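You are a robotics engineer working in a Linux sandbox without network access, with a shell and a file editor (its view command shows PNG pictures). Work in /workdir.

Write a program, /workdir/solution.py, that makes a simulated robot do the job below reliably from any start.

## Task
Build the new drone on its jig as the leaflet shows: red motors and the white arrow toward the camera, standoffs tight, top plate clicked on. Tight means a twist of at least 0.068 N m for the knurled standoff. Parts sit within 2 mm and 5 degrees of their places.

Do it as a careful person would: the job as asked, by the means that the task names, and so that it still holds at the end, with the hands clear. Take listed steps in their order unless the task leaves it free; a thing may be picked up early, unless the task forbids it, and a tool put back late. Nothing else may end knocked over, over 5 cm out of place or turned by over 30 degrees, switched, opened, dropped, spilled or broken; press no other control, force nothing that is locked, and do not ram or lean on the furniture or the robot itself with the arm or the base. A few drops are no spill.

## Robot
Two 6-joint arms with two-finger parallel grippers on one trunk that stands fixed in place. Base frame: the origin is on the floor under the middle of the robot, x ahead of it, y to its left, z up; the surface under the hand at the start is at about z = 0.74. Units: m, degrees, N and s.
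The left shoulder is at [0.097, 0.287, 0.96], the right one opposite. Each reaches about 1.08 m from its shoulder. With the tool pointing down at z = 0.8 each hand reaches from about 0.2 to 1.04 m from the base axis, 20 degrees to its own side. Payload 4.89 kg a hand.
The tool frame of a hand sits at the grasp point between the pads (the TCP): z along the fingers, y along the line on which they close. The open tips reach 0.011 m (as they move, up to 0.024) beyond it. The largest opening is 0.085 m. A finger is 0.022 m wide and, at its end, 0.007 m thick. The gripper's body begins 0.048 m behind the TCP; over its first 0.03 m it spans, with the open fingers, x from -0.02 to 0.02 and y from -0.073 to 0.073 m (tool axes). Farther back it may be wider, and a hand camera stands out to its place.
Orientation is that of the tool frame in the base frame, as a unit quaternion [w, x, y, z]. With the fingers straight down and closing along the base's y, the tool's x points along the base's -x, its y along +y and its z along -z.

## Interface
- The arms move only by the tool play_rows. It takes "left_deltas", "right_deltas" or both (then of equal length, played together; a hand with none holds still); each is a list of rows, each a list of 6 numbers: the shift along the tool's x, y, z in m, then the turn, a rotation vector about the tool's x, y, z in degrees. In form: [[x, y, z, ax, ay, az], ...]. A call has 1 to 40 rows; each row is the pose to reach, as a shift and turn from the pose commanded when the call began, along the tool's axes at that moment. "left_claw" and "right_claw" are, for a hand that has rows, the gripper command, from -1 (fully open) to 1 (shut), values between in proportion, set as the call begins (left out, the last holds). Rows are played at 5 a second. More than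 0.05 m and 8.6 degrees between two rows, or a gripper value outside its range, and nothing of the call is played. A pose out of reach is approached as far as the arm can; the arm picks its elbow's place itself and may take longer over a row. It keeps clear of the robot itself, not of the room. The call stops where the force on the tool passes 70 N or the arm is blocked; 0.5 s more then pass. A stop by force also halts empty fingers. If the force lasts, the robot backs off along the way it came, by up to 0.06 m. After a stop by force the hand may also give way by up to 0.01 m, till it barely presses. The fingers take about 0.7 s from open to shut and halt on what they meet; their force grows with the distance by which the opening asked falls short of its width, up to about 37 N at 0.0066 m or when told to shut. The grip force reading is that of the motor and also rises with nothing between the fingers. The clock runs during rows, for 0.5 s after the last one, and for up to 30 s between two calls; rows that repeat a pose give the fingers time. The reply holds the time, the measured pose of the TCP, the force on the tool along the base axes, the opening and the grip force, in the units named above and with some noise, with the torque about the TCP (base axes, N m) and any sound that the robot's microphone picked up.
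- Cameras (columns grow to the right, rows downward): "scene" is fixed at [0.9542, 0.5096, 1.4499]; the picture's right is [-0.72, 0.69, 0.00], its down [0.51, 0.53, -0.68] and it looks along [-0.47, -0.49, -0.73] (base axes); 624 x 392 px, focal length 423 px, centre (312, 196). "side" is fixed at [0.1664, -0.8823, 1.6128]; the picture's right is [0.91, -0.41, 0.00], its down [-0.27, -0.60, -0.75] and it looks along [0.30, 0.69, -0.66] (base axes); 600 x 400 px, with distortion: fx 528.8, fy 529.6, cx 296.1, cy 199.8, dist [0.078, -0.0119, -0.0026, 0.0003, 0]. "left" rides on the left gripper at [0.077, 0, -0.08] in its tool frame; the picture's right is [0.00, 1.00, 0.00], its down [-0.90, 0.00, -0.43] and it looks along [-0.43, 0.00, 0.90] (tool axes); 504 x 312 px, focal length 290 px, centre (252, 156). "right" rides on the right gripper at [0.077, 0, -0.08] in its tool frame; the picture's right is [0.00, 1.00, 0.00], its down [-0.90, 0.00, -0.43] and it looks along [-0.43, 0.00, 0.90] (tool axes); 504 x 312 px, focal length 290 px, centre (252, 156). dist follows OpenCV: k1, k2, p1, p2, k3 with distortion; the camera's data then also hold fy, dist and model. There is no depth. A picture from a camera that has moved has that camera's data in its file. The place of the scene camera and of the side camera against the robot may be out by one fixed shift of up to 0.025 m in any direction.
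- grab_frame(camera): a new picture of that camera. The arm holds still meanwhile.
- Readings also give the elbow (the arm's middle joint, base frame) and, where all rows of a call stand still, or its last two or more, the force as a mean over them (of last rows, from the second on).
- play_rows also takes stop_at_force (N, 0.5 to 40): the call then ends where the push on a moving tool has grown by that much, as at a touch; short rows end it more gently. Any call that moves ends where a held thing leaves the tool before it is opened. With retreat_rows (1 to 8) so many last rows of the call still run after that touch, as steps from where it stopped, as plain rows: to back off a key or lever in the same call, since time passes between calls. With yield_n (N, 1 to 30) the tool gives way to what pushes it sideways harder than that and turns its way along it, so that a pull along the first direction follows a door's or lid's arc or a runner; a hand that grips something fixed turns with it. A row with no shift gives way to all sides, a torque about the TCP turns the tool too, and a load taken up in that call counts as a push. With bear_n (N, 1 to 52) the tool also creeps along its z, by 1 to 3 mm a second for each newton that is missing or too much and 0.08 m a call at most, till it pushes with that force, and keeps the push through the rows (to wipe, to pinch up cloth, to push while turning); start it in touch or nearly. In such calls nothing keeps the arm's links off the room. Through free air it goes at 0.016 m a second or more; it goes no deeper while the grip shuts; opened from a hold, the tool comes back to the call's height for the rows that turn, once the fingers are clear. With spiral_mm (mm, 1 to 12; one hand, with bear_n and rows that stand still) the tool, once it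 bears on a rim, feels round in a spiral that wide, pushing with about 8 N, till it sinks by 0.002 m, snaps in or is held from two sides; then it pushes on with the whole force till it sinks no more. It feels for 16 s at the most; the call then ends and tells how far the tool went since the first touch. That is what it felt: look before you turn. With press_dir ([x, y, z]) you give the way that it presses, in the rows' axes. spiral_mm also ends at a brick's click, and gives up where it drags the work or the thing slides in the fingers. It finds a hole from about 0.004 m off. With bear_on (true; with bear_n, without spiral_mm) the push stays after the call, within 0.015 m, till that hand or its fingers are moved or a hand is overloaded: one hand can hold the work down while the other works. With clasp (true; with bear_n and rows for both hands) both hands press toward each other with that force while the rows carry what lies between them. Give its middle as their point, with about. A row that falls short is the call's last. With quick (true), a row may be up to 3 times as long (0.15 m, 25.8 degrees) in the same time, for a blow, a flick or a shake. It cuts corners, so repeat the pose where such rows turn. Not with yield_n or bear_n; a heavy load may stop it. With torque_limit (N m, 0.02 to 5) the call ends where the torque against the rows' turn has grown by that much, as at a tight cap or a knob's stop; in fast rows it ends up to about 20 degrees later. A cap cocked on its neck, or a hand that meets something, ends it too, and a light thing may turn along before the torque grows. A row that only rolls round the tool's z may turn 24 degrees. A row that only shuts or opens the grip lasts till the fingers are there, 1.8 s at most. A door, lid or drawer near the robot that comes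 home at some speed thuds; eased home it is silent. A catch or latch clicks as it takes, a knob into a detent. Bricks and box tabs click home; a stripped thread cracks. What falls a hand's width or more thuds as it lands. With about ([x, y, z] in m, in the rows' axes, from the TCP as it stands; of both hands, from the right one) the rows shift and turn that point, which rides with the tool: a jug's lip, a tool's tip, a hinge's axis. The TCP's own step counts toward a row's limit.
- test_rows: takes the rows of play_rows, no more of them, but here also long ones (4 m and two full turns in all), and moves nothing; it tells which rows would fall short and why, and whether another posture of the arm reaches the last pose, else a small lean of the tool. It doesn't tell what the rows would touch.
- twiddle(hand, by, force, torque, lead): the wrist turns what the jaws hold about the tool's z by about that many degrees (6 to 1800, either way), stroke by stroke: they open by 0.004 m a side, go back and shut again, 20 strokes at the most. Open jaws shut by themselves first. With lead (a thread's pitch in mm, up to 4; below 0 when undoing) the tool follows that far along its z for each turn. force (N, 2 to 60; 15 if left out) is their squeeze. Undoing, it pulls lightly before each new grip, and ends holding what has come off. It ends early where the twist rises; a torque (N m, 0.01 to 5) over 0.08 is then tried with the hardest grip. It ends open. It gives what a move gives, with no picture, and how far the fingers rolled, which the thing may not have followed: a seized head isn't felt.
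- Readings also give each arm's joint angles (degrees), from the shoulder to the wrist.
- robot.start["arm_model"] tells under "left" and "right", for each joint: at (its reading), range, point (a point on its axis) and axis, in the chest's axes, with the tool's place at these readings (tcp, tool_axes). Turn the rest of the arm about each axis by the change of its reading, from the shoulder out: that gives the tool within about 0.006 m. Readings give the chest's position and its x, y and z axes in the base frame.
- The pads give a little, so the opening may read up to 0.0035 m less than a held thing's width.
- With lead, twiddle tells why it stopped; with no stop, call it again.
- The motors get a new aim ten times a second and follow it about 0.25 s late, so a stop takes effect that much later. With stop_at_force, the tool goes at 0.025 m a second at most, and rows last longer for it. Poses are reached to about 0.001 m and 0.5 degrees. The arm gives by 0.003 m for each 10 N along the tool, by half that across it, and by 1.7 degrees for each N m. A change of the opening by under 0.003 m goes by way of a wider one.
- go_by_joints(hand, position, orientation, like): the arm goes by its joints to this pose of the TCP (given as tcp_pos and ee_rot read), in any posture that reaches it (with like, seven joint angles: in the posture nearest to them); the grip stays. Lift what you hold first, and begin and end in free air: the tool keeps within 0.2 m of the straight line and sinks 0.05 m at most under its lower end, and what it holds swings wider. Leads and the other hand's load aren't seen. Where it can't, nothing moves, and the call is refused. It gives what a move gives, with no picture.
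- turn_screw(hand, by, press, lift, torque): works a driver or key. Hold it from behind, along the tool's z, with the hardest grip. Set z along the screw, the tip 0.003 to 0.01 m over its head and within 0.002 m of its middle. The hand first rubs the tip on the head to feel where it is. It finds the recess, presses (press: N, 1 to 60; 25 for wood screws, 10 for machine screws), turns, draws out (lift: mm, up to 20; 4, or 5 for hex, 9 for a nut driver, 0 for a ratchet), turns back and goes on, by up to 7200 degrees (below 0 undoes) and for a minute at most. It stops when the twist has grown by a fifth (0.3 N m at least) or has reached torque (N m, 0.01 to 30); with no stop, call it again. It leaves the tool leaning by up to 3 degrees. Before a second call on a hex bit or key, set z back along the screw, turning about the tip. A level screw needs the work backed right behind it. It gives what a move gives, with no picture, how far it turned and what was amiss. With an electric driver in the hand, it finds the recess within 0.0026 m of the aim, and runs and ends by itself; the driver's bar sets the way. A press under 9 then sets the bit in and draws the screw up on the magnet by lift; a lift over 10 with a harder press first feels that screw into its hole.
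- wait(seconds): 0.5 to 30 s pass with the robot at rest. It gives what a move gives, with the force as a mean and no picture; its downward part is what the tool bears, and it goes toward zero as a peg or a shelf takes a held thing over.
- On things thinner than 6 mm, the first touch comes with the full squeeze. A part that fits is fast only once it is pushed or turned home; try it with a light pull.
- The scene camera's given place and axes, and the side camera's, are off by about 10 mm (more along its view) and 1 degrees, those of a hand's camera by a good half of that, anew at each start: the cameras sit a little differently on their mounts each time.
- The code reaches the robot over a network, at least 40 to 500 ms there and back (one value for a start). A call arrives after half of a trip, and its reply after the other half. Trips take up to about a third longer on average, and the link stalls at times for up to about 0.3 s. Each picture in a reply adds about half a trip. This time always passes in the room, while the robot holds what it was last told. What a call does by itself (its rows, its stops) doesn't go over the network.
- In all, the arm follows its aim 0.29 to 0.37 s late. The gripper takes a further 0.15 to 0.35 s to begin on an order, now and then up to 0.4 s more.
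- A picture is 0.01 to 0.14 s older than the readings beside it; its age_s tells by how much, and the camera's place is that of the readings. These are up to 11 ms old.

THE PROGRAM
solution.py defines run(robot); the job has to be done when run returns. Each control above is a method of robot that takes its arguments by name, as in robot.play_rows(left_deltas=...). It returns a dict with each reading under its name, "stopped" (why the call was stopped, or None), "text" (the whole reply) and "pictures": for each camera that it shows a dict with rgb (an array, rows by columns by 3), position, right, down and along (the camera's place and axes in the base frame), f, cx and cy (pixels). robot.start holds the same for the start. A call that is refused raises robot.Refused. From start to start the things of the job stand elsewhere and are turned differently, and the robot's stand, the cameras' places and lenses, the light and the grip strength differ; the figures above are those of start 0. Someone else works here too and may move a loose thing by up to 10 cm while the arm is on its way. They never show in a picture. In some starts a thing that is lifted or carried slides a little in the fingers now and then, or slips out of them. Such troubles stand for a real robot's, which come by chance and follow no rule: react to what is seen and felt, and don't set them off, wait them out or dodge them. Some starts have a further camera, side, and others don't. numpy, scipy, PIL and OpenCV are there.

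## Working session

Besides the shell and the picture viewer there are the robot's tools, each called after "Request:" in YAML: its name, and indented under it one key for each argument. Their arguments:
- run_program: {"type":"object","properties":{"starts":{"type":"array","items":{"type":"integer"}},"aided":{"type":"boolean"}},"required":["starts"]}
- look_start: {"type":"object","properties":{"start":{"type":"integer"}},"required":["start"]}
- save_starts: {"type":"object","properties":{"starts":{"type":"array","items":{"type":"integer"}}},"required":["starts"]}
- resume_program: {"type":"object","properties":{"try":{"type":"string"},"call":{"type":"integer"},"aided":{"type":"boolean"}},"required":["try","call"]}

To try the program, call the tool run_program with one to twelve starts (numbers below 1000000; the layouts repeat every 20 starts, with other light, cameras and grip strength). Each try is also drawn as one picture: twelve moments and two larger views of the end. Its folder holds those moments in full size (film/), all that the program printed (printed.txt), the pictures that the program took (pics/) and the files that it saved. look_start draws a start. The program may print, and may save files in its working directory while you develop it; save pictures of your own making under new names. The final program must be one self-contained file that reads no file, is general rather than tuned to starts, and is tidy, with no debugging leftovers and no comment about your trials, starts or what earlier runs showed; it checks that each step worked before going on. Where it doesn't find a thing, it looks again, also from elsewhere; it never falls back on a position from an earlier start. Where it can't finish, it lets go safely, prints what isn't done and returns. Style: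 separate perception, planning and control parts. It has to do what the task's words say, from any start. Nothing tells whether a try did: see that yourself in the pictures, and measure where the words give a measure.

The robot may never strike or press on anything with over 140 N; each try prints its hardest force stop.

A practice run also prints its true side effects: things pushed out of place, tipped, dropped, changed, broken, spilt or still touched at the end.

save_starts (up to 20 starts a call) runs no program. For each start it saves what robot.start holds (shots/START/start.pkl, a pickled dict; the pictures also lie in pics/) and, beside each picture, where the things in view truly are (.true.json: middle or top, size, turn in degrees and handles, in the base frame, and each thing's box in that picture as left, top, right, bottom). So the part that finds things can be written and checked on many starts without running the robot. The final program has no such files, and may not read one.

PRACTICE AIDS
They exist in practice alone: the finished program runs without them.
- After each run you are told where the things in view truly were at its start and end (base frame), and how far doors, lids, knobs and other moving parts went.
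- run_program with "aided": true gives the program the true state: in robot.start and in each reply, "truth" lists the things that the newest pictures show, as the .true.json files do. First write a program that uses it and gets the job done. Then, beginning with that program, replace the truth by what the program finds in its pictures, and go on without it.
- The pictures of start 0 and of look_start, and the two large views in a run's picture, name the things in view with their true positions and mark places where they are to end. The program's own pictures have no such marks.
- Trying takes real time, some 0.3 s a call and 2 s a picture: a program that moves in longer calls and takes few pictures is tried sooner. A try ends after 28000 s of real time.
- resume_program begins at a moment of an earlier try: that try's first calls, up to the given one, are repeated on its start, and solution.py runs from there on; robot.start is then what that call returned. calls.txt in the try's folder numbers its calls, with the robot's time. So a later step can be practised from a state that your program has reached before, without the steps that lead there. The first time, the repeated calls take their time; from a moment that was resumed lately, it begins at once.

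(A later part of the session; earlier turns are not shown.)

View /workdir/v/a.png

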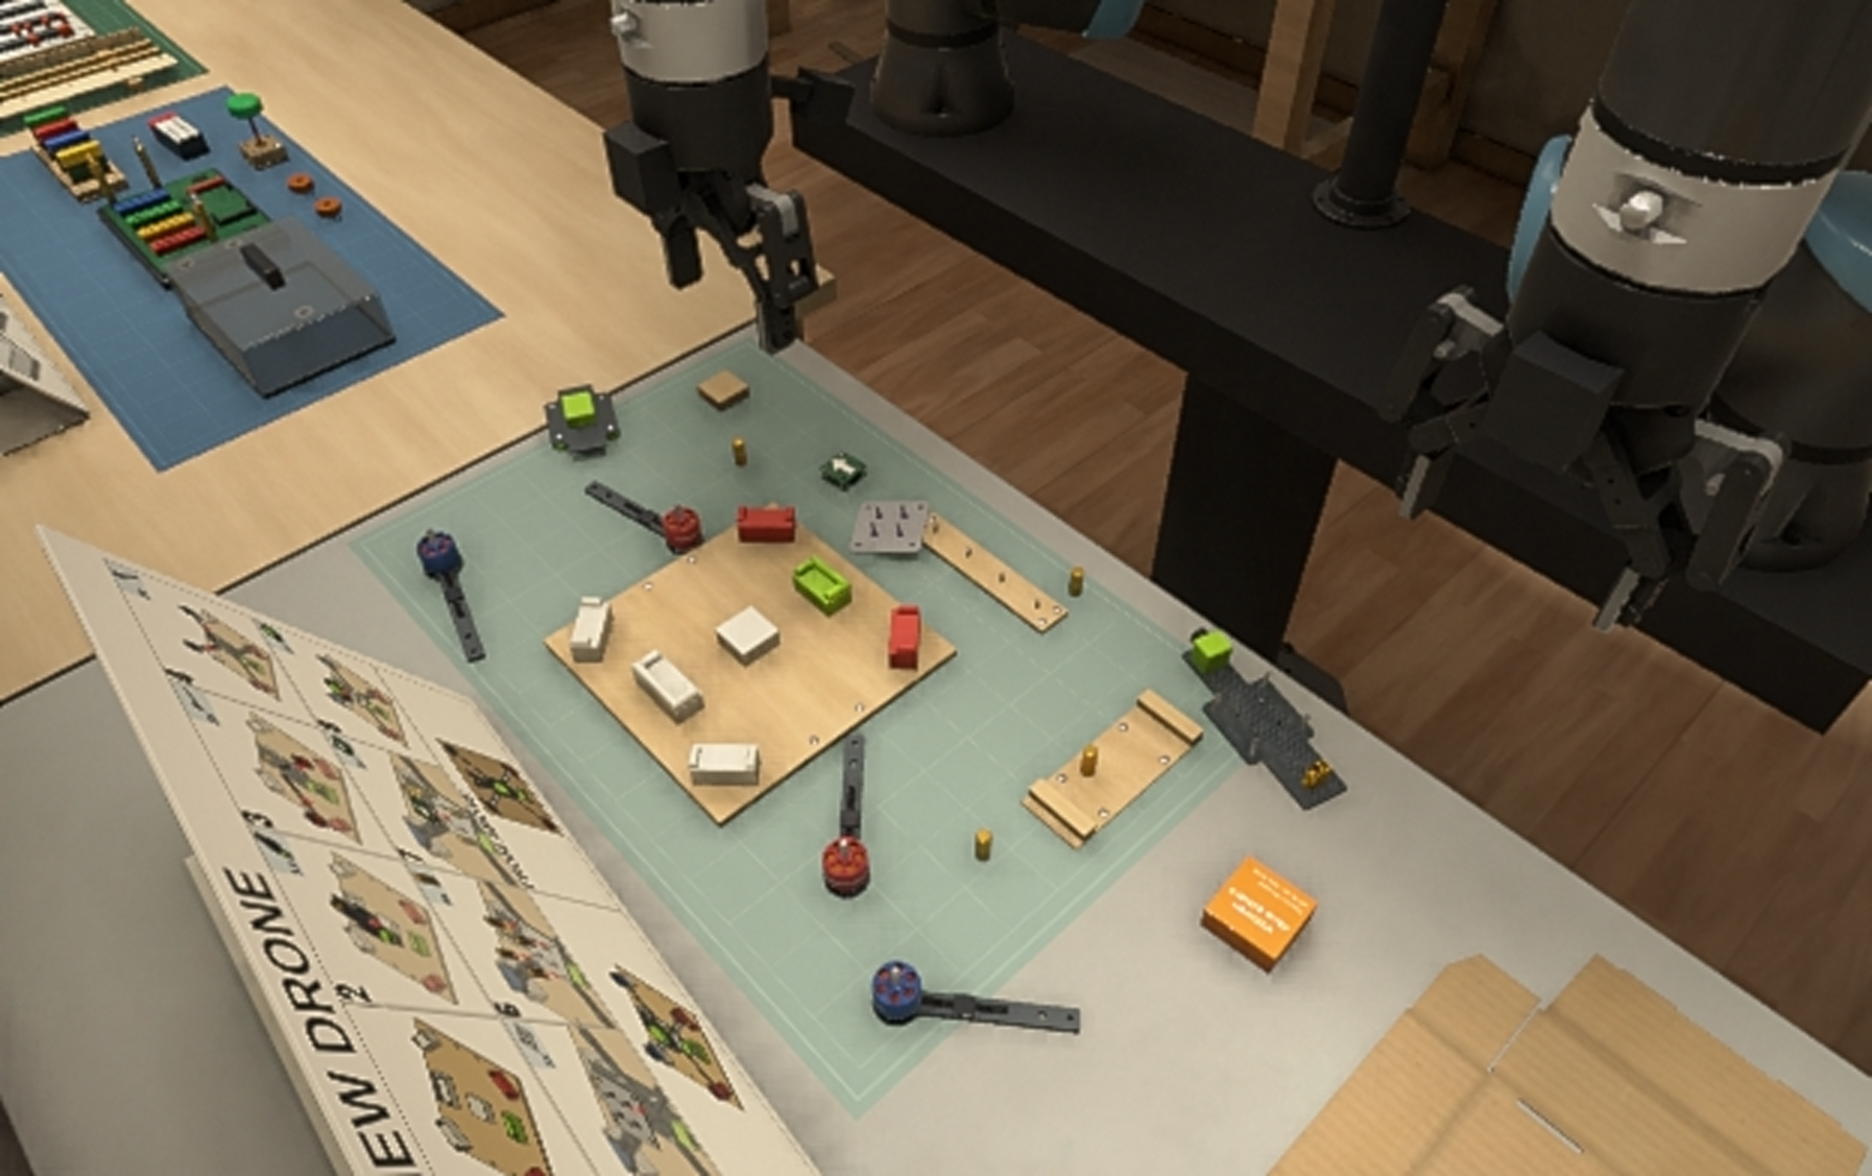

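View /workdir/v/scene0.png

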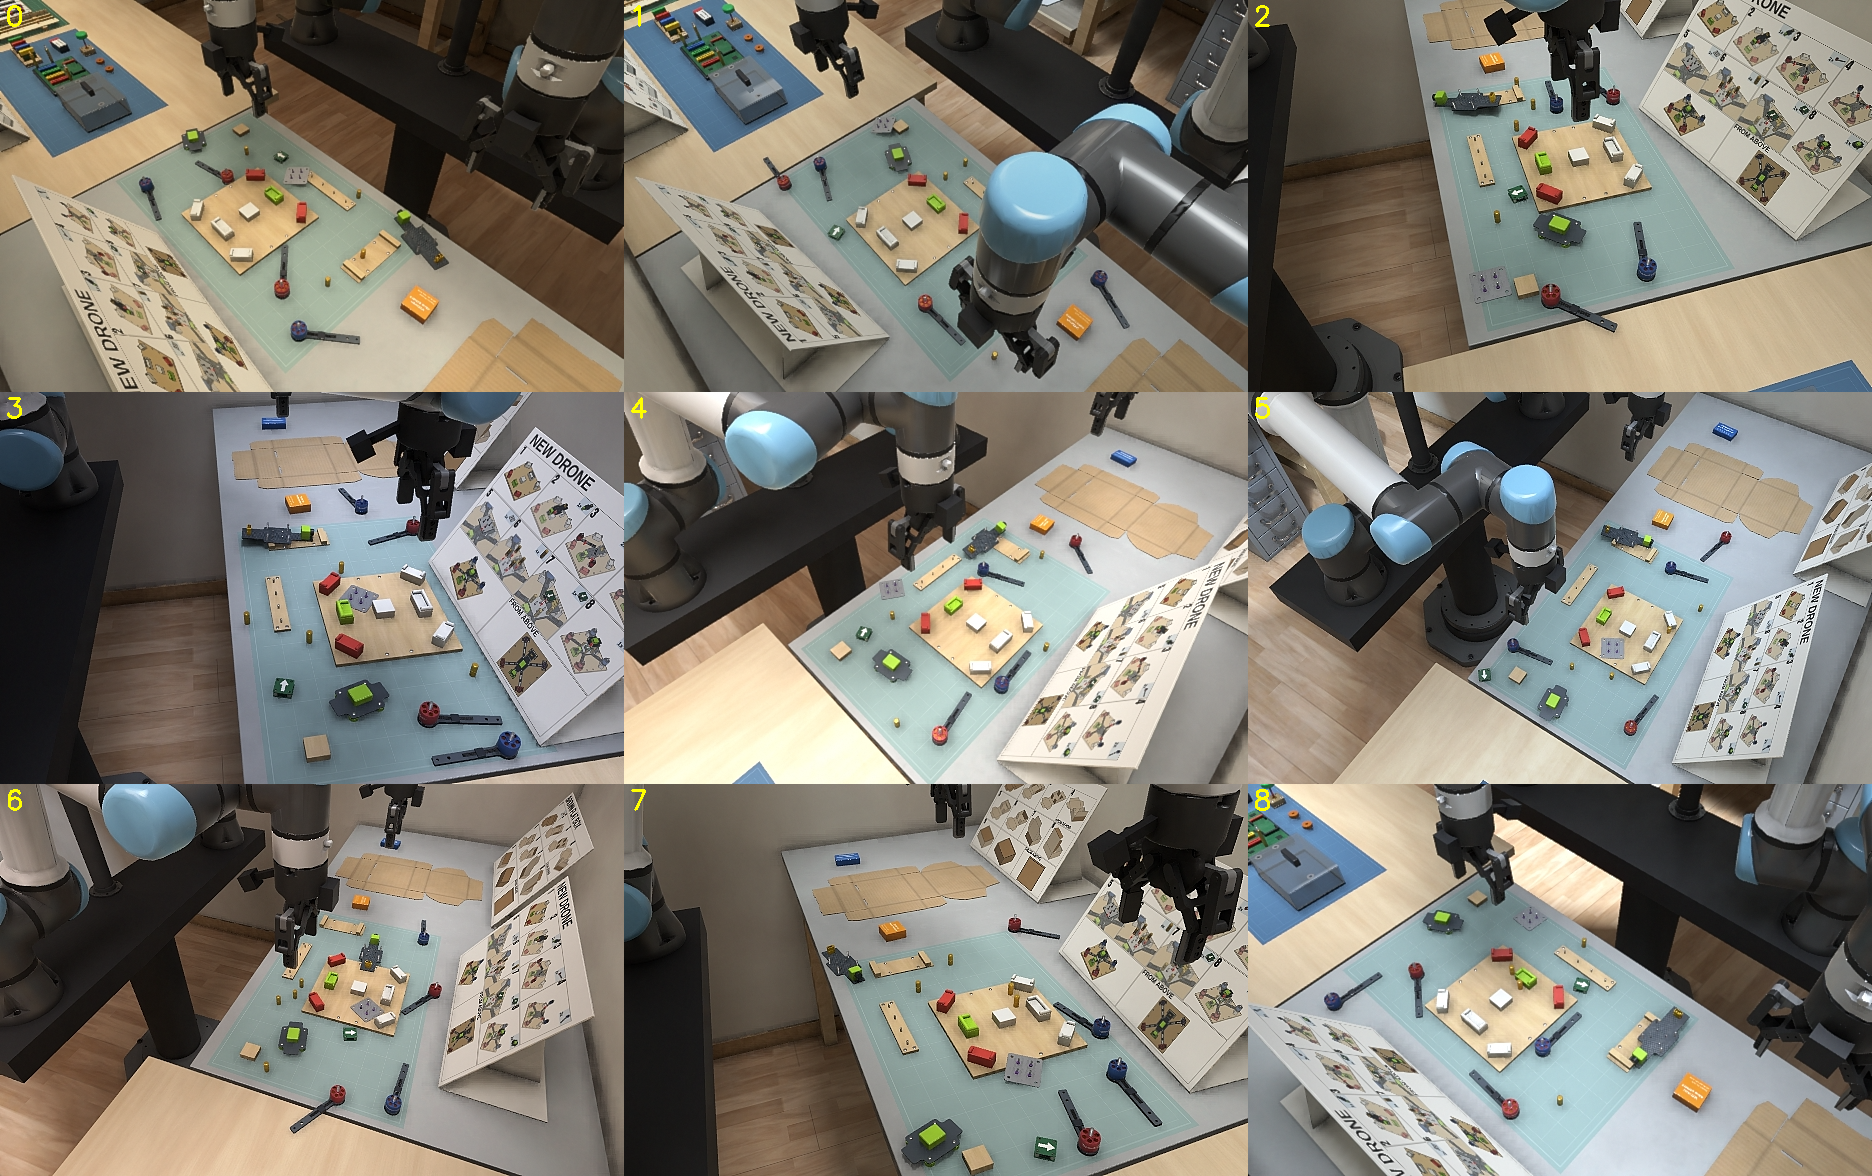

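View /workdir/v/scene1.png

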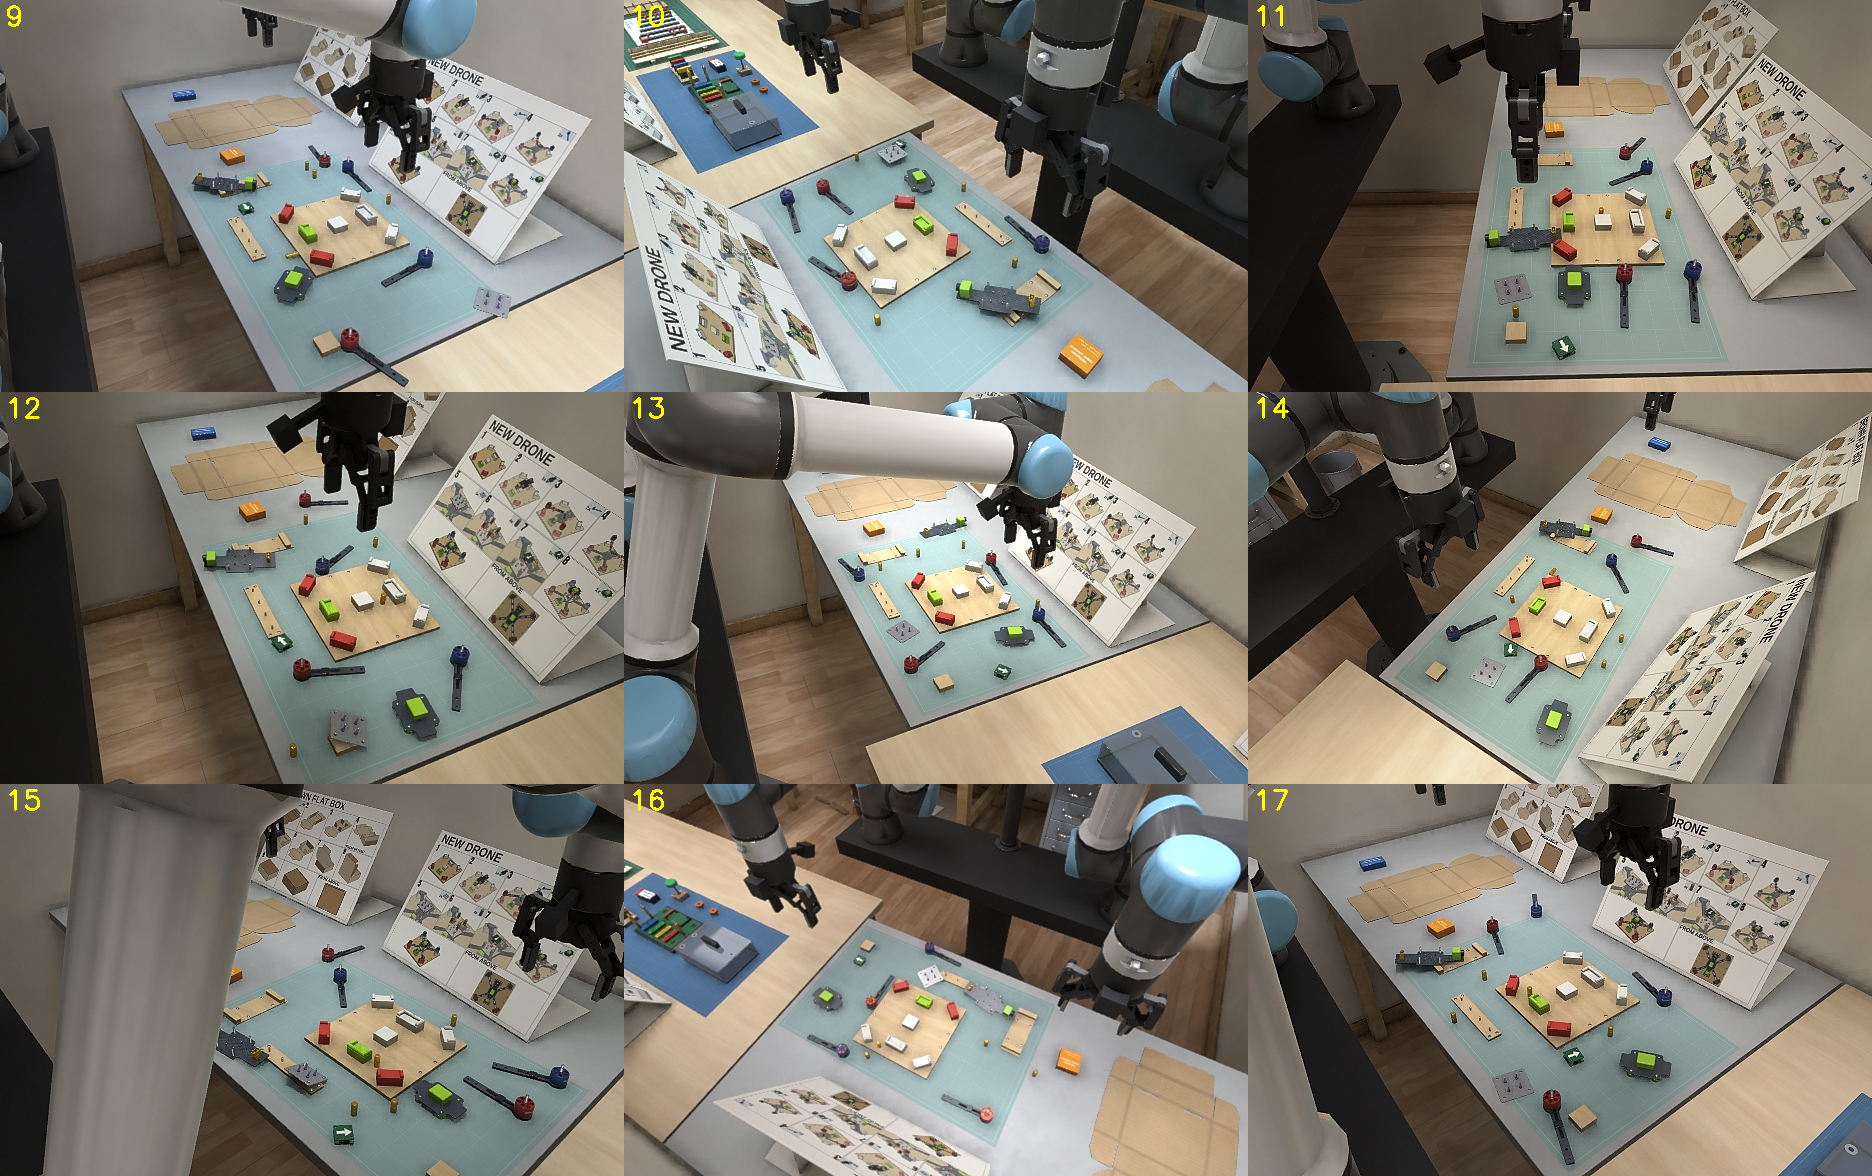

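```bash
cd /workdir; python3 -c "
import json,pickle
for i in range(20):
    th={}
    s=pickle.load(open(f'shots/{i}/start.pkl','rb'))
    print('==',i,s['left_tcp_pos'],s['right_tcp_pos'],s['chest position'])
    t=json.load(open(f'shots/{i}/pics/000_scene.true.json'))['things']
    out=[]
    for x in t:
        if 'box ' in x['name'] or 'size' not in x: continue
        n=''.join(w[0] for w in x['name'].split())
        out.append('%s(%d,%d,%d y%d%s)'%(n,x['centre'][0]*1000,x['centre'][1]*1000,round(x['foot_top_z'][0]*1000),x['yaw'],' T%d'%x['tilt'] if x['tilt'] else ''))
    print(' '.join(out))
"
```

```text
== 0 [0.5024, 0.4045, 1.0441] [0.595, -0.0428, 0.9907] [-0.0, -0.0001, 0.9599]
bp(434,285,740 y-16) rma(624,-166,740 y101) rma(683,153,740 y46) bma(717,300,740 y-50) bma(776,-182,740 y-106) cp(493,-23,740 y-142 T8) fc(477,-96,740 y7) ks(528,-166,740 y45) ks(436,120,740 y5) ks(550,235,743 y108) ks(643,231,740 y-34) tp(596,-296,740 y-24) cb(556,375,740 y-85)
== 1 [0.687, 0.301, 1.0533] [0.5768, -0.2012, 1.0699] [-0.0003, 0.0, 0.96]
bp(336,151,740 y-3) rma(698,-371,740 y87) rma(644,156,740 y-87) bma(365,341,740 y-110) bma(625,-278,740 y-112) cp(416,-329,740 y127 T14) fc(684,-140,740 y-68) ks(616,271,740 y-124) ks(408,-98,740 y178) ks(345,-98,740 y57) tp(453,-219,740 y156) cb(456,325,740 y-85) dl(855,-82,740 y-84)
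== 2 [0.5576, 0.3233, 1.0272] [0.6259, -0.2113, 1.0217] [-0.0001, 0.0, 0.96]
bp(524,185,739 y-116 T10) rma(598,-356,740 y137) rma(815,160,740 y-75) bma(707,167,740 y-95) bma(730,-278,740 y-105) cp(485,-272,740 y-89) fc(568,-102,740 y-80) ks(522,-150,740 y179) ks(642,227,740 y159) ks(607,79,740 y164) ks(657,139,740 y-19) tp(615,-200,740 y-132) cb(606,325,740 y-85)
== 3 [0.516, 0.3261, 1.0003] [0.6449, -0.0787, 0.9948] [-0.0001, -0.0, 0.9598]
bp(497,255,743 y83 T6) rma(694,-230,740 y169) rma(734,228,740 y15) bma(681,381,740 y-76) bma(693,-287,740 y0) cp(613,41,748 y139) fc(456,-135,740 y162) ks(415,19,740 y-110) ks(511,-42,740 y-90) ks(601,130,740 y-34) ks(746,-153,740 y77) tp(562,-175,740 y-74) cb(556,375,740 y-85) dl(874,-78,740 y-89)
== 4 [0.5973, 0.3698, 1.0754] [0.5529, -0.0928, 1.0132] [0.0, 0.0, 0.9601]
bp(441,220,743 y-180 T18) rma(701,-186,740 y-79) rma(644,351,740 y143) bma(543,152,740 y-159) bma(722,-30,740 y-85) cp(380,-55,740 y-123) fc(436,-184,740 y-154) ks(446,-111,740 y-109) ks(738,58,740 y93) ks(574,277,740 y-24) ks(637,-268,740 y103) tp(538,-193,740 y-82) cb(506,375,740 y-85)
== 5 [0.5496, 0.1103, 1.0813] [0.5952, -0.3732, 1.0921] [0.0001, 0.0002, 0.96]
bp(553,112,743 y104 T6) rma(828,-321,740 y-98) rma(774,213,740 y77) bma(745,89,740 y-168) bma(527,-331,740 y-172) cp(690,-212,748 y-61) fc(469,-436,740 y43) ks(725,-279,740 y74) ks(633,-308,740 y51) ks(822,6,740 y-164) ks(784,-99,748 y-118) tp(644,-407,740 y-174) cb(606,225,740 y-85)
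== 6 [0.6774, 0.2259, 0.9868] [0.6262, -0.2945, 1.0059] [0.0, -0.0001, 0.96]
bp(692,45,740 y-176 T4) rma(706,-421,740 y58) rma(840,-79,740 y57) bma(806,198,740 y-84) bma(833,-323,740 y-94) cp(729,-152,748 y144) fc(712,-231,740 y111) ks(534,-197,740 y-106) ks(562,-166,740 y16) ks(583,-371,740 y-144) ks(563,-126,740 y-81) tp(604,-283,740 y-167) cb(606,275,740 y-85)
== 7 [0.6619, 0.2993, 1.0037] [0.6708, -0.2648, 1.0637] [-0.0, -0.0, 0.9601]
bp(425,289,740 y13) rma(645,-233,740 y-102) rma(854,267,740 y137) bma(778,-39,740 y-74) bma(752,-221,740 y88) cp(623,-119,740 y147 T9) fc(579,-261,740 y54) ks(694,69,748 y-71) ks(539,149,740 y57) ks(687,31,748 y-57) ks(632,215,740 y-150) tp(441,-196,740 y108) cb(556,375,740 y-85)
== 8 [0.578, 0.5357, 1.0767] [0.5605, -0.0101, 0.9907] [-0.0, -0.0001, 0.9599]
bp(459,319,743 y89 T5) rma(687,-91,740 y-126) rma(734,175,740 y88) bma(570,177,740 y1) bma(769,-184,740 y-2) cp(395,-70,740 y-93) fc(460,136,740 y-156) ks(548,53,748 y38) ks(533,16,748 y176) ks(670,270,740 y63) ks(377,70,740 y13) tp(533,-198,740 y27) cb(506,425,740 y-85) bfb(555,650,740 y-90)
== 9 [0.6448, 0.2698, 1.0394] [0.6339, -0.2554, 1.0008] [-0.0, -0.0, 0.9599]
bp(497,155,742 y58 T7) rma(534,-401,740 y111) rma(757,191,740 y-97) bma(787,53,740 y88) bma(698,-265,740 y8) cp(783,-392,740 y-143) fc(507,52,740 y4) ks(701,146,740 y-160) ks(701,104,740 y-45) ks(529,-131,739 y-95 T90) ks(796,-64,740 y-136) tp(498,-205,740 y132) cb(556,275,740 y-85)
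== 10 [0.5919, 0.316, 1.0444] [0.6295, -0.2005, 0.9956] [0.0001, 0.0, 0.9601]
bp(585,267,738 y33 T10) rma(673,-144,740 y-85) rma(777,31,740 y106) bma(424,187,740 y86) bma(766,-163,740 y-105) cp(486,-195,752 y-90) fc(447,-223,740 y-170) ks(501,231,740 y-99) ks(432,7,740 y-44) ks(560,-240,740 y-37) ks(769,174,740 y-36) tp(492,-79,740 y-13) cb(556,425,740 y-85)
== 11 [0.6221, 0.2716, 1.0022] [0.5664, -0.2372, 1.0788] [0.0002, 0.0001, 0.9599]
bp(540,-36,739 y-86 T6) rma(715,-178,740 y83) rma(804,293,740 y-126) bma(780,173,740 y29) bma(835,-171,740 y79) cp(525,-152,740 y-165) fc(609,-273,740 y25) ks(695,24,748 y41) ks(534,-209,740 y31) ks(546,299,740 y-180) ks(834,30,740 y136) tp(632,-150,740 y178) cb(606,375,740 y-85)
== 12 [0.6609, 0.2876, 1.0478] [0.5308, -0.1803, 1.07] [0.0, 0.0001, 0.96]
bp(474,156,740 y-109 T18) rma(524,-169,740 y162) rma(730,307,740 y162) bma(661,97,740 y-151) bma(709,-265,740 y52) cp(505,-281,740 y-29 T19) fc(475,-82,740 y-167) ks(657,246,740 y-179) ks(415,-284,740 y-175) ks(683,-61,748 y-81) ks(762,110,740 y-101) tp(611,-293,740 y174) cb(556,325,740 y-85)
== 13 [0.5222, 0.2044, 1.0577] [0.6942, -0.286, 1.0155] [-0.0001, -0.0002, 0.96]
bp(795,254,740 y95) rma(534,-208,740 y-155) rma(829,4,740 y81) bma(487,165,740 y-78) bma(822,-243,740 y89) cp(522,-112,740 y108) fc(659,-316,740 y35) ks(802,142,740 y-64) ks(671,154,740 y177) ks(557,134,740 y-143) ks(843,-162,740 y-150) tp(738,-231,740 y-110) cb(606,325,740 y-85) dl(1000,-134,740 y-89)
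== 14 [0.6637, 0.4203, 1.0748] [0.5475, -0.1198, 1.0477] [0.0, 0.0001, 0.9599]
bp(500,315,739 y116 T8) rma(657,-113,740 y82) rma(731,380,740 y-172) bma(694,244,740 y138) bma(479,-69,740 y-119) cp(576,-138,740 y-172) fc(588,-73,740 y35) ks(783,73,740 y72) ks(547,168,739 y-2 T90) ks(514,39,740 y32) ks(778,-2,740 y-25) tp(751,-160,740 y12) cb(556,425,740 y-85)
== 15 [0.6537, 0.3274, 1.012] [0.6644, -0.3079, 0.9943] [-0.0, -0.0, 0.96]
bp(434,122,739 y-172 T6) rma(676,-259,740 y-90) rma(824,239,740 y173) bma(708,126,740 y50) bma(764,-265,740 y-65) cp(477,-29,740 y-82 T25) fc(436,-156,740 y52) ks(582,-88,748 y74) ks(531,-170,740 y77) ks(786,-97,740 y123) ks(480,-135,740 y142) tp(600,-204,740 y177) cb(556,325,740 y-85)
== 16 [0.6196, 0.399, 1.0454] [0.6639, -0.19, 1.0345] [-0.0001, -0.0, 0.96]
bp(494,194,736 y171 T14) rma(598,-73,740 y2) rma(762,263,740 y94) bma(415,16,740 y-93) bma(790,-99,740 y94) cp(493,18,740 y143 T8) fc(541,-184,740 y-1) ks(734,15,748 y-69) ks(621,366,740 y47) ks(605,237,740 y49) ks(768,4,740 y94) tp(686,-183,740 y175) cb(556,425,740 y-85)
== 17 [0.496, 0.3998, 1.0519] [0.5403, -0.1491, 1.0474] [-0.0, -0.0001, 0.96]
bp(381,271,742 y64 T8) rma(348,-236,740 y68) rma(541,261,740 y69) bma(705,335,740 y-122) bma(697,-86,740 y-100) cp(338,-122,740 y75) fc(454,-137,740 y80) ks(542,-134,740 y49) ks(333,73,740 y6) ks(483,38,748 y-45) ks(444,149,740 y21) tp(539,-227,740 y-143) cb(456,375,740 y-85)
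== 18 [0.5132, 0.3213, 1.0752] [0.6106, -0.2566, 1.0253] [-0.0001, -0.0001, 0.96]
bp(459,167,737 y175 T14) rma(650,-245,740 y-145) rma(768,17,740 y-84) bma(664,149,740 y-111) bma(761,-312,740 y-69) cp(509,-269,740 y-103) fc(430,108,740 y146) ks(775,-134,740 y109) ks(443,-221,740 y-136) ks(577,-72,748 y128) ks(438,-168,740 y58) tp(593,-384,740 y-136) cb(556,275,740 y-85)
== 19 [0.6171, 0.3456, 0.9877] [0.6414, -0.0828, 0.9952] [0.0002, -0.0, 0.9598]
bp(334,227,740 y-177) rma(520,-228,740 y-179) rma(469,149,740 y31) bma(721,337,740 y-105) bma(590,212,740 y108) cp(361,-129,751 y18) ks(394,-56,740 y-115) ks(419,69,740 y102) ks(318,32,740 y-128) ks(429,-287,740 y177) tp(649,-143,740 y-146 T1) dl(828,-10,740 y-90) cb(456,375,740 y-85)
```

```bash
cd /workdir; mkdir -p dev; cat > dev/base0.py <<'EOF'
import numpy as np, pickle, os, time
from scipy.spatial.transform import Rotation as Rot
DOWN=np.diag([-1.,1.,-1.])
def Rz(a): return Rot.from_euler('z',a,degrees=True).as_matrix()
def Ry(a): return Rot.from_euler('y',a,degrees=True).as_matrix()
def Rx(a): return Rot.from_euler('x',a,degrees=True).as_matrix()
def q2R(q): return Rot.from_quat([q[1],q[2],q[3],q[0]]).as_matrix()
CAM=np.array([0.077,0,-0.08]); CAMR=np.array([[0,1,0],[-0.9023,0,-0.431],[-0.431,0,0.9023]]).T
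class H:
    def __init__(s,robot):
        s.r=robot; s.last=robot.start; s.n=0; s.log=[]
    def pose(s,h): return np.array(s.last[h+'_tcp_pos']),q2R(s.last[h+'_ee_rot'])
    def move(s,h,p,R=None,claw=None,step=0.04,astep=8,hold=0,**kw):
        p0,R0=s.pose(h)
        if R is None: R=R0
        d=R0.T@(np.array(p)-p0); rv=Rot.from_matrix(R0.T@R).as_rotvec(degrees=True)
        n=int(max(1,np.ceil(np.linalg.norm(d)/step),np.ceil(np.linalg.norm(rv)/astep)))
        rows=[list(np.r_[d,rv]*(i+1)/n) for i in range(n)]; rows+=[rows[-1]]*hold
        a={h+'_deltas':rows[:40]}
        if claw is not None: a[h+'_claw']=claw
        s.last=s.r.play_rows(**a,**kw)
        if s.last['stopped']: print('STOP',s.last['stopped'])
        return s.last
    def snap(s,h,name):
        r=s.r.grab_frame(camera=h)
        pickle.dump(r,open(f'snap_{name}.pkl','wb'))
        return r
    def lookat(s,h,target,dist,yaw=0,pitch=0):
        R=Rz(yaw)@Ry(-pitch)@DOWN
        c=np.array(target)-dist*(R@CAMR[:,2])
        s.move(h,c-R@CAM,R)
EOF
cat dev/base0.py > solution.py; cat >> solution.py <<'EOF'
def run(robot):
    print(os.getcwd(), os.listdir('.'), os.path.exists('/workdir/dev'))
    h=H(robot)
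    t=time.time()
    # leaflet
    h.move('right',[0.6,-0.08,1.05],DOWN)
    print(h.last['text']); print(h.last.keys(), time.time()-t)
    h.lookat('right',[0.874,-0.078,0.87],0.33,0,30); r=h.snap('right','l0'); print(r['text'],r.keys(),time.time()-t)
    h.lookat('right',[0.874,-0.078,0.87],0.25,0,30); h.snap('right','l1')
    print(h.last['text'])
EOF
```

```text
(no output)
```

Request:
run_program:
  starts: [3]
  aided: true

```text
start 3: the program ran to its end; ended at 4 s after 5 calls; force stops 0; side effects: none; picture: runs/002_start3/film.png
truly, at the start (base frame, m): bottom plate middle [0.497, 0.255, 0.763], turned 83.0 degrees; red motor arm middle [0.694, -0.23, 0.76], turned 169.0 degrees; red motor arm middle [0.734, 0.228, 0.76], turned 15.0 degrees; blue motor arm middle [0.681, 0.381, 0.76], turned -76.0 degrees; blue motor arm middle [0.693, -0.287, 0.76], turned 0.0 degrees; clamp plate middle [0.613, 0.041, 0.755], turned 139.0 degrees; flight controller middle [0.456, -0.135, 0.745], turned 162.0 degrees; knurled standoff middle [0.415, 0.019, 0.752], turned -110.0 degrees; knurled standoff middle [0.511, -0.042, 0.752], turned -90.0 degrees; knurled standoff middle [0.601, 0.13, 0.752], turned -34.0 degrees; knurled standoff middle [0.746, -0.153, 0.752], turned 77.0 degrees; top plate middle [0.562, -0.175, 0.751], turned -74.0 degrees; camera box middle [0.556, 0.375, 0.75], turned -85.0 degrees; drone leaflet middle [0.874, -0.078, 0.873], turned -89.0 degrees; brown flat box right front ear middle [0.508, 0.493, 0.741], turned to -0.0 degrees (shut 90.0, open 0.0); brown flat box right side middle [0.605, 0.493, 0.741], turned to -0.0 degrees (shut 90.0, open 0.0)
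truly, at the end (base frame, m): bottom plate middle [0.497, 0.255, 0.763], turned 83.0 degrees; red motor arm middle [0.694, -0.23, 0.76], turned 169.0 degrees; red motor arm middle [0.734, 0.228, 0.76], turned 15.0 degrees; blue motor arm middle [0.681, 0.381, 0.76], turned -76.0 degrees; blue motor arm middle [0.693, -0.287, 0.76], turned 0.0 degrees; clamp plate middle [0.613, 0.041, 0.755], turned 139.0 degrees; flight controller middle [0.456, -0.135, 0.745], turned 162.0 degrees; knurled standoff middle [0.415, 0.019, 0.752], turned -110.0 degrees; knurled standoff middle [0.511, -0.042, 0.752], turned -90.0 degrees; knurled standoff middle [0.601, 0.13, 0.752], turned -34.0 degrees; knurled standoff middle [0.746, -0.153, 0.752], turned 77.0 degrees; top plate middle [0.562, -0.175, 0.751], turned -74.0 degrees; drone leaflet middle [0.874, -0.078, 0.873], turned -89.0 degrees; camera box middle [0.556, 0.375, 0.75], turned -85.0 degrees; brown flat box right front ear middle [0.508, 0.493, 0.741], turned to -0.0 degrees (shut 90.0, open 0.0); brown flat box right side middle [0.605, 0.493, 0.741], turned to -0.0 degrees (shut 90.0, open 0.0)
truly, parts that move: brown flat box right front ear turns from 90 (shut) to 0 (open) degrees: -0 at the start, -0 to -0 on the way, -0 at the end; brown flat box right side turns from 90 (shut) to 0 (open) degrees: -0 at the start, -0 to -0 on the way, -0 at the end
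/workdir/runs/002_start3 ['.link', 'solution.py', 'printed.txt', 'pics'] True
time: 1.2
left_tcp_pos: [0.516, 0.3261, 1.0003]
left_ee_rot: [0.0, 0.0, 1.0, 0.0]
left_ft_force: [0.0, 0.2, 0.5]
left_moment: [-0.04, -0.01, 0.0]
left_width: 0.0852
left_gripper_force: 0.0
left_joint angles: [-5.1, -2.6, 0.0, 113.9, 111.3, 90.0, -5.1]
left_elbow: [0.0382, 0.4118, 1.3854]
right_tcp_pos: [0.6005, -0.08, 1.0498]
right_ee_rot: [0.001, 0.0, 1.0, 0.0]
right_ft_force: [-0.1, 0.3, 0.4]
right_moment: [0.0, 0.0, 0.01]
right_width: 0.0851
right_gripper_force: 0.1
right_joint angles: [20.1, 19.0, 0.0, 81.3, 100.4, 90.0, 20.1]
right_elbow: [0.1869, -0.3649, 1.3621]
right joints allow a turn about the tool's z of: [150.0, -190.0]
chest position: [-0.0001, -0.0, 0.9598]
chest axes: [[1.0, 0.0, 0.0], [0.0, 1.0, 0.0], [0.0, 0.0, 1.0]]
dict_keys(['stopped', 'text', 'time', 'left_tcp_pos', 'left_ee_rot', 'left_ft_force', 'left_moment', 'left_width', 'left_gripper_force', 'left_joint angles', 'left_elbow', 'right_tcp_pos', 'right_ee_rot', 'right_ft_force', 'right_moment', 'right_width', 'right_gripper_force', 'right_joint angles', 'right_elbow', "right joints allow a turn about the tool's z of", 'chest position', 'chest axes', 'truth', 'pictures']) 0.9116866588592529
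taken dict_keys(['stopped', 'text', 'taken', 'truth', 'pictures']) 2.6691689491271973
time: 4.2
left_tcp_pos: [0.5161, 0.3262, 1.0003]
left_ee_rot: [0.0, 0.0, 1.0, 0.0]
left_ft_force: [0.0, 1.2, 0.5]
left_moment: [-0.01, 0.0, 0.02]
left_width: 0.0852
left_gripper_force: 0.1
left_joint angles: [-5.1, -2.6, 0.0, 113.9, 111.3, 90.0, -5.1]
left_elbow: [0.0382, 0.4118, 1.3854]
right_tcp_pos: [0.7753, -0.0788, 0.9803]
right_ee_rot: [0.258, -0.001, 0.966, 0.0]
right_ft_force: [-0.3, -0.4, 0.2]
right_moment: [0.04, -0.03, 0.02]
right_width: 0.0851
right_gripper_force: 0.2
right_joint angles: [18.6, 33.2, 0.0, 83.1, 144.9, 99.1, 16.1]
right_elbow: [0.2752, -0.341, 1.3163]
right joints allow a turn about the tool's z of: [150.0, -190.0]
chest position: [0.0, -0.0, 0.9598]
chest axes: [[1.0, 0.0, -0.0001], [0.0, 1.0, 0.0], [0.0001, 0.0, 1.0]]
```

```bash
cd /workdir; ls -laR runs/002_start3 | head -50; cat runs/002_start3/calls.txt | cut -c1-300; python3 -c "
import pickle,cv2,numpy as np
ims=[cv2.resize(pickle.load(open(f'runs/002_start3/snap_l{i}.pkl','rb'))['pictures']['right']['rgb'][::-1,::-1,::-1],None,fx=2,fy=2,interpolation=cv2.INTER_CUBIC) for i in range(2)]
cv2.imwrite('v/a.png',np.vstack(ims))"
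```

```text
runs/002_start3:
total 1944
drwxr-xr-x 4 agent agent    4096 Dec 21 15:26 .
drwxr-xr-x 3 agent agent    4096 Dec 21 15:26 ..
-rw-r--r-- 1 agent agent      92 Jan  1  1970 calls.txt
drwxr-xr-x 2 agent agent    4096 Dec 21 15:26 film
-rw-r--r-- 1 agent agent 1009857 Jan  1  1970 film.png
drwxr-xr-x 2 agent agent    4096 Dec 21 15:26 pics
-rw-r--r-- 1 agent agent    2105 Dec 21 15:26 printed.txt
-rw-r--r-- 1 agent agent  474598 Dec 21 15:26 snap_l0.pkl
-rw-r--r-- 1 agent agent  474598 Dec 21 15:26 snap_l1.pkl
-rw-r--r-- 1 agent agent    1965 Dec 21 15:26 solution.py

runs/002_start3/film:
total 3584
drwxr-xr-x 2 agent agent   4096 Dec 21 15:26 .
drwxr-xr-x 4 agent agent   4096 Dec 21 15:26 ..
-rw-r--r-- 1 agent agent 307066 Jan  1  1970 00_0s.png
-rw-r--r-- 1 agent agent 307066 Jan  1  1970 01_0s.png
-rw-r--r-- 1 agent agent 307066 Jan  1  1970 02_0s.png
-rw-r--r-- 1 agent agent 307066 Jan  1  1970 03_0s.png
-rw-r--r-- 1 agent agent 307066 Jan  1  1970 04_0s.png
-rw-r--r-- 1 agent agent 307066 Jan  1  1970 05_0s.png
-rw-r--r-- 1 agent agent 300887 Jan  1  1970 06_4s.png
-rw-r--r-- 1 agent agent 300887 Jan  1  1970 07_4s.png
-rw-r--r-- 1 agent agent 300887 Jan  1  1970 08_4s.png
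-rw-r--r-- 1 agent agent 300887 Jan  1  1970 09_4s.png
-rw-r--r-- 1 agent agent 300887 Jan  1  1970 10_4s.png
-rw-r--r-- 1 agent agent 300887 Jan  1  1970 11_4s.png

runs/002_start3/pics:
total 1584
drwxr-xr-x 2 agent agent   4096 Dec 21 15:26 .
drwxr-xr-x 4 agent agent   4096 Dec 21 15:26 ..
-rw-r--r-- 1 agent agent    194 Jan  1  1970 000_left.json
-rw-r--r-- 1 agent agent 204359 Jan  1  1970 000_left.png
-rw-r--r-- 1 agent agent    196 Jan  1  1970 000_right.json
-rw-r--r-- 1 agent agent 220598 Jan  1  1970 000_right.png
-rw-r--r-- 1 agent agent    198 Jan  1  1970 000_scene.json
-rw-r--r-- 1 agent agent 368393 Jan  1  1970 000_scene.png
-rw-r--r-- 1 agent agent    276 Jan  1  1970 000_side.json
-rw-r--r-- 1 agent agent 328164 Jan  1  1970 000_side.png
-rw-r--r-- 1 agent agent    196 Jan  1  1970 003_right.json
-rw-r--r-- 1 agent agent 223518 Jan  1  1970 003_right.png
-rw-r--r-- 1 agent agent    196 Jan  1  1970 005_right.json
-rw-r--r-- 1 agent agent 235277 Jan  1  1970 005_right.png
1 1.2 s play_rows
2 2.7 s play_rows
3 2.8 s grab_frame
4 4.2 s play_rows
5 4.2 s grab_frame
```

View /workdir/v/a.png

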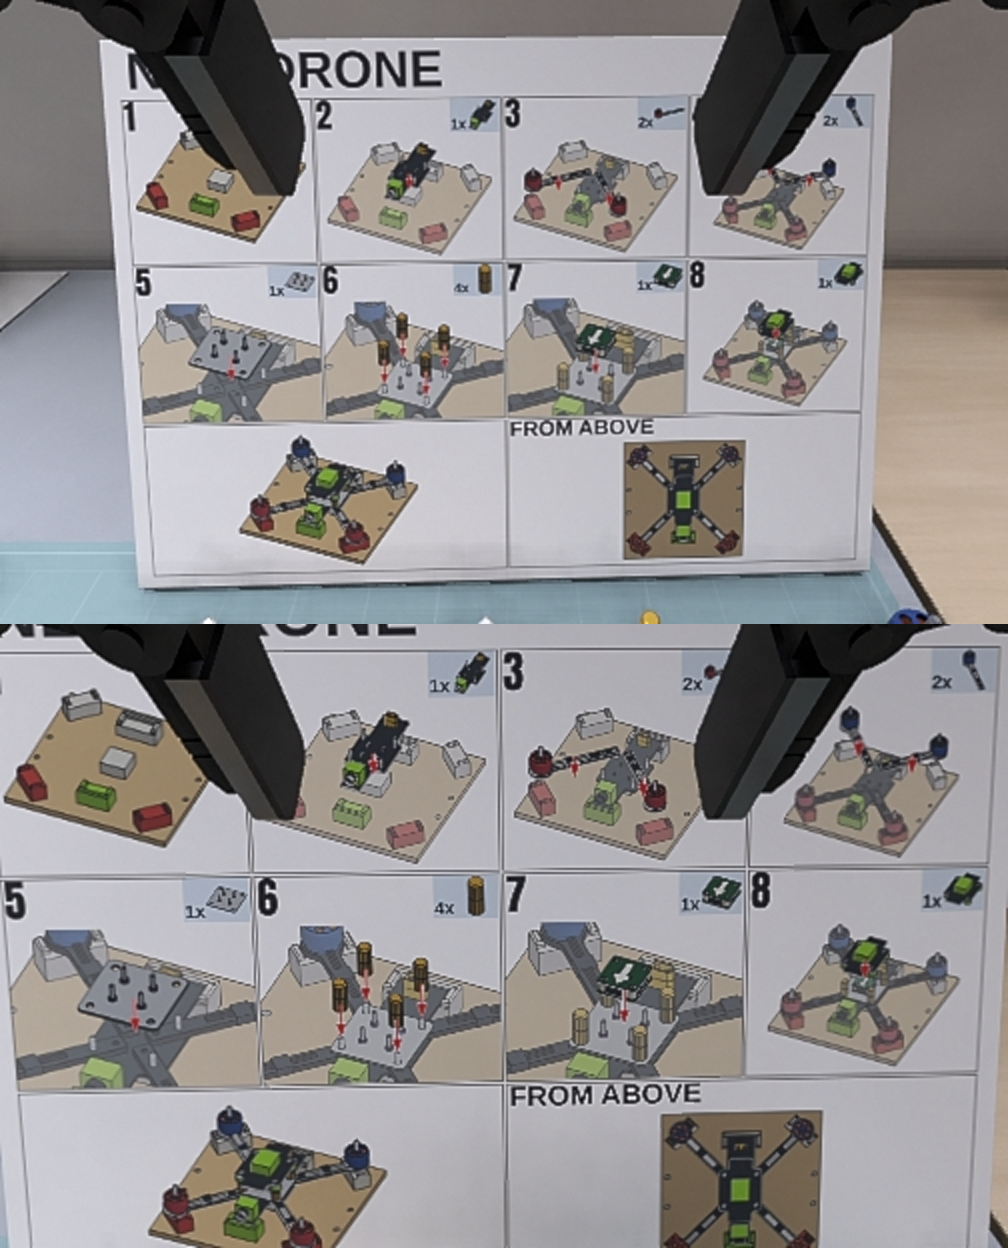

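```bash
cd /workdir; cat dev/base0.py > solution.py; cat >> solution.py <<'EOF'
def run(robot):
    h=H(robot)
    h.move('right',[0.6,-0.08,1.05],DOWN)
    for i,(x,y,z) in enumerate([(0.874,0.02,0.87),(0.874,-0.16,0.87),(0.83,-0.14,0.80),(0.83,0.0,0.80)]):
        h.lookat('right',[x,y,z],0.17,0,30); h.snap('right',f'l{i}')
    h.move('right',[0.6,-0.08,1.0],DOWN)
    h.move('left',[0.45,0.55,1.05],DOWN)
    T={'jig':(0.625,0.04,0.76),'bp':(0.497,0.255,0.763),'arm':(0.694,-0.23,0.755),'cp':(0.613,0.041,0.755),'fc':(0.456,-0.135,0.745),'ks':(0.511,-0.042,0.752),'tp':(0.562,-0.175,0.751)}
    for n,t in T.items():
        for k,(yaw,pitch) in enumerate([(0,-25),(0,10),(60,10),(120,10),(60,-25),(-60,10),(-60,-25)]):
            d={'jig':0.25,'bp':0.17}.get(n,0.155)
            h.lookat('right',t,d,yaw,pitch); h.snap('right',f'{n}{k}')
        p,R=h.pose('right'); h.move('right',p+[0,0,0.05],DOWN)
EOF
```

```text
(no output)
```

Request:
run_program:
  starts: [3]

```text
start 3: the program ran to its end; ended at 154 s after 116 calls; force stops 0; side effects: none; picture: runs/003_start3/film.png
truly, at the start (base frame, m): bottom plate middle [0.497, 0.255, 0.763], turned 83.0 degrees; red motor arm middle [0.694, -0.23, 0.76], turned 169.0 degrees; red motor arm middle [0.734, 0.228, 0.76], turned 15.0 degrees; blue motor arm middle [0.681, 0.381, 0.76], turned -76.0 degrees; blue motor arm middle [0.693, -0.287, 0.76], turned 0.0 degrees; clamp plate middle [0.613, 0.041, 0.755], turned 139.0 degrees; flight controller middle [0.456, -0.135, 0.745], turned 162.0 degrees; knurled standoff middle [0.415, 0.019, 0.752], turned -110.0 degrees; knurled standoff middle [0.511, -0.042, 0.752], turned -90.0 degrees; knurled standoff middle [0.601, 0.13, 0.752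], turned -34.0 degrees; knurled standoff middle [0.746, -0.153, 0.752], turned 77.0 degrees; top plate middle [0.562, -0.175, 0.751], turned -74.0 degrees; camera box middle [0.556, 0.375, 0.75], turned -85.0 degrees; drone leaflet middle [0.874, -0.078, 0.873], turned -89.0 degrees; brown flat box right front ear middle [0.508, 0.493, 0.741], turned to -0.0 degrees (shut 90.0, open 0.0); brown flat box right side middle [0.605, 0.493, 0.741], turned to -0.0 degrees (shut 90.0, open 0.0)
truly, at the end (base frame, m): bottom plate middle [0.497, 0.255, 0.763], turned 83.0 degrees; red motor arm middle [0.694, -0.23, 0.76], turned 169.0 degrees; red motor arm middle [0.734, 0.228, 0.76], turned 15.0 degrees; blue motor arm middle [0.681, 0.381, 0.76], turned -76.0 degrees; blue motor arm middle [0.693, -0.287, 0.76], turned 0.0 degrees; clamp plate middle [0.613, 0.041, 0.755], turned 139.0 degrees; flight controller middle [0.456, -0.135, 0.745], turned 162.0 degrees; knurled standoff middle [0.415, 0.019, 0.752], turned -110.0 degrees; knurled standoff middle [0.511, -0.042, 0.752], turned -90.0 degrees; knurled standoff middle [0.601, 0.13, 0.752], turned -34.0 degrees; knurled standoff middle [0.746, -0.153, 0.752], turned 77.0 degrees; top plate middle [0.562, -0.175, 0.751], turned -74.0 degrees; brown flat box inner wall middle [0.453, 0.6, 0.741], turned to -0.0 degrees (shut 90.0, open 0.0); drone leaflet middle [0.874, -0.078, 0.873], turned -89.0 degrees; brown flat box wall top middle [0.481, 0.6, 0.741], turned to -0.0 degrees (shut 90.0, open 0.0); brown flat box front wall middle [0.509, 0.6, 0.741], turned to -0.0 degrees (shut 90.0, open 0.0)
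truly, parts that move: brown flat box right front ear turns from 90 (shut) to 0 (open) degrees: -0 at the start, -0 to -0 on the way, -0 at the end; brown flat box right side turns from 90 (shut) to 0 (open) degrees: -0 at the start, -0 to -0 on the way, -0 at the end; brown flat box inner wall turns from 90 (shut) to 0 (open) degrees: -0 at the start, -0 to -0 on the way, -0 at the end; brown flat box wall top turns from 90 (shut) to 0 (open) degrees: -0 at the start, -0 to -0 on the way, -0 at the end; brown flat box front wall turns from 90 (shut) to 0 (open) degrees: -0 at the start, -0 to -0 on the way, -0 at the end; brown flat box right back ear turns from 90 (shut) to 0 (open) degrees: 0 at the start, 0 to 0 on the way, 0 at the end
```

```bash
cd /workdir; cat > dev/u.py <<'EOF'
import pickle,cv2,numpy as np,glob,json
def snap(run,n,h='right'):
    return pickle.load(open(glob.glob(f'/workdir/runs/{run}_*')[0]+f'/snap_{n}.pkl','rb'))['pictures'][h]
def grid(ims,cols,fn='/workdir/v/a.png',s=1,bgr=False):
    ims=[cv2.resize(np.ascontiguousarray(i if bgr else i[:,:,::-1]),None,fx=s,fy=s,interpolation=cv2.INTER_CUBIC) for i in ims]
    H=max(i.shape[0] for i in ims); W=max(i.shape[1] for i in ims)
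    ims=[np.pad(i,((0,H-i.shape[0]),(0,W-i.shape[1]),(0,0))) for i in ims]
    while len(ims)%cols: ims.append(np.zeros_like(ims[0]))
    cv2.imwrite(fn,np.vstack([np.hstack(ims[r:r+cols]) for r in range(0,len(ims),cols)]))
EOF
cd dev; python3 -c "
from u import *
grid([snap('003',f'l{i}')['rgb'][::-1,::-1] for i in range(4)],2,s=1.8)
grid([snap('003',f'jig{i}')['rgb'] for i in (0,1,2,4)],2,'../v/b.png',s=1.8)
grid([snap('003',f'bp{i}')['rgb'] for i in (0,1,2,3)],2,'../v/c.png',s=1.8)
"
```

```text
(no output)
```

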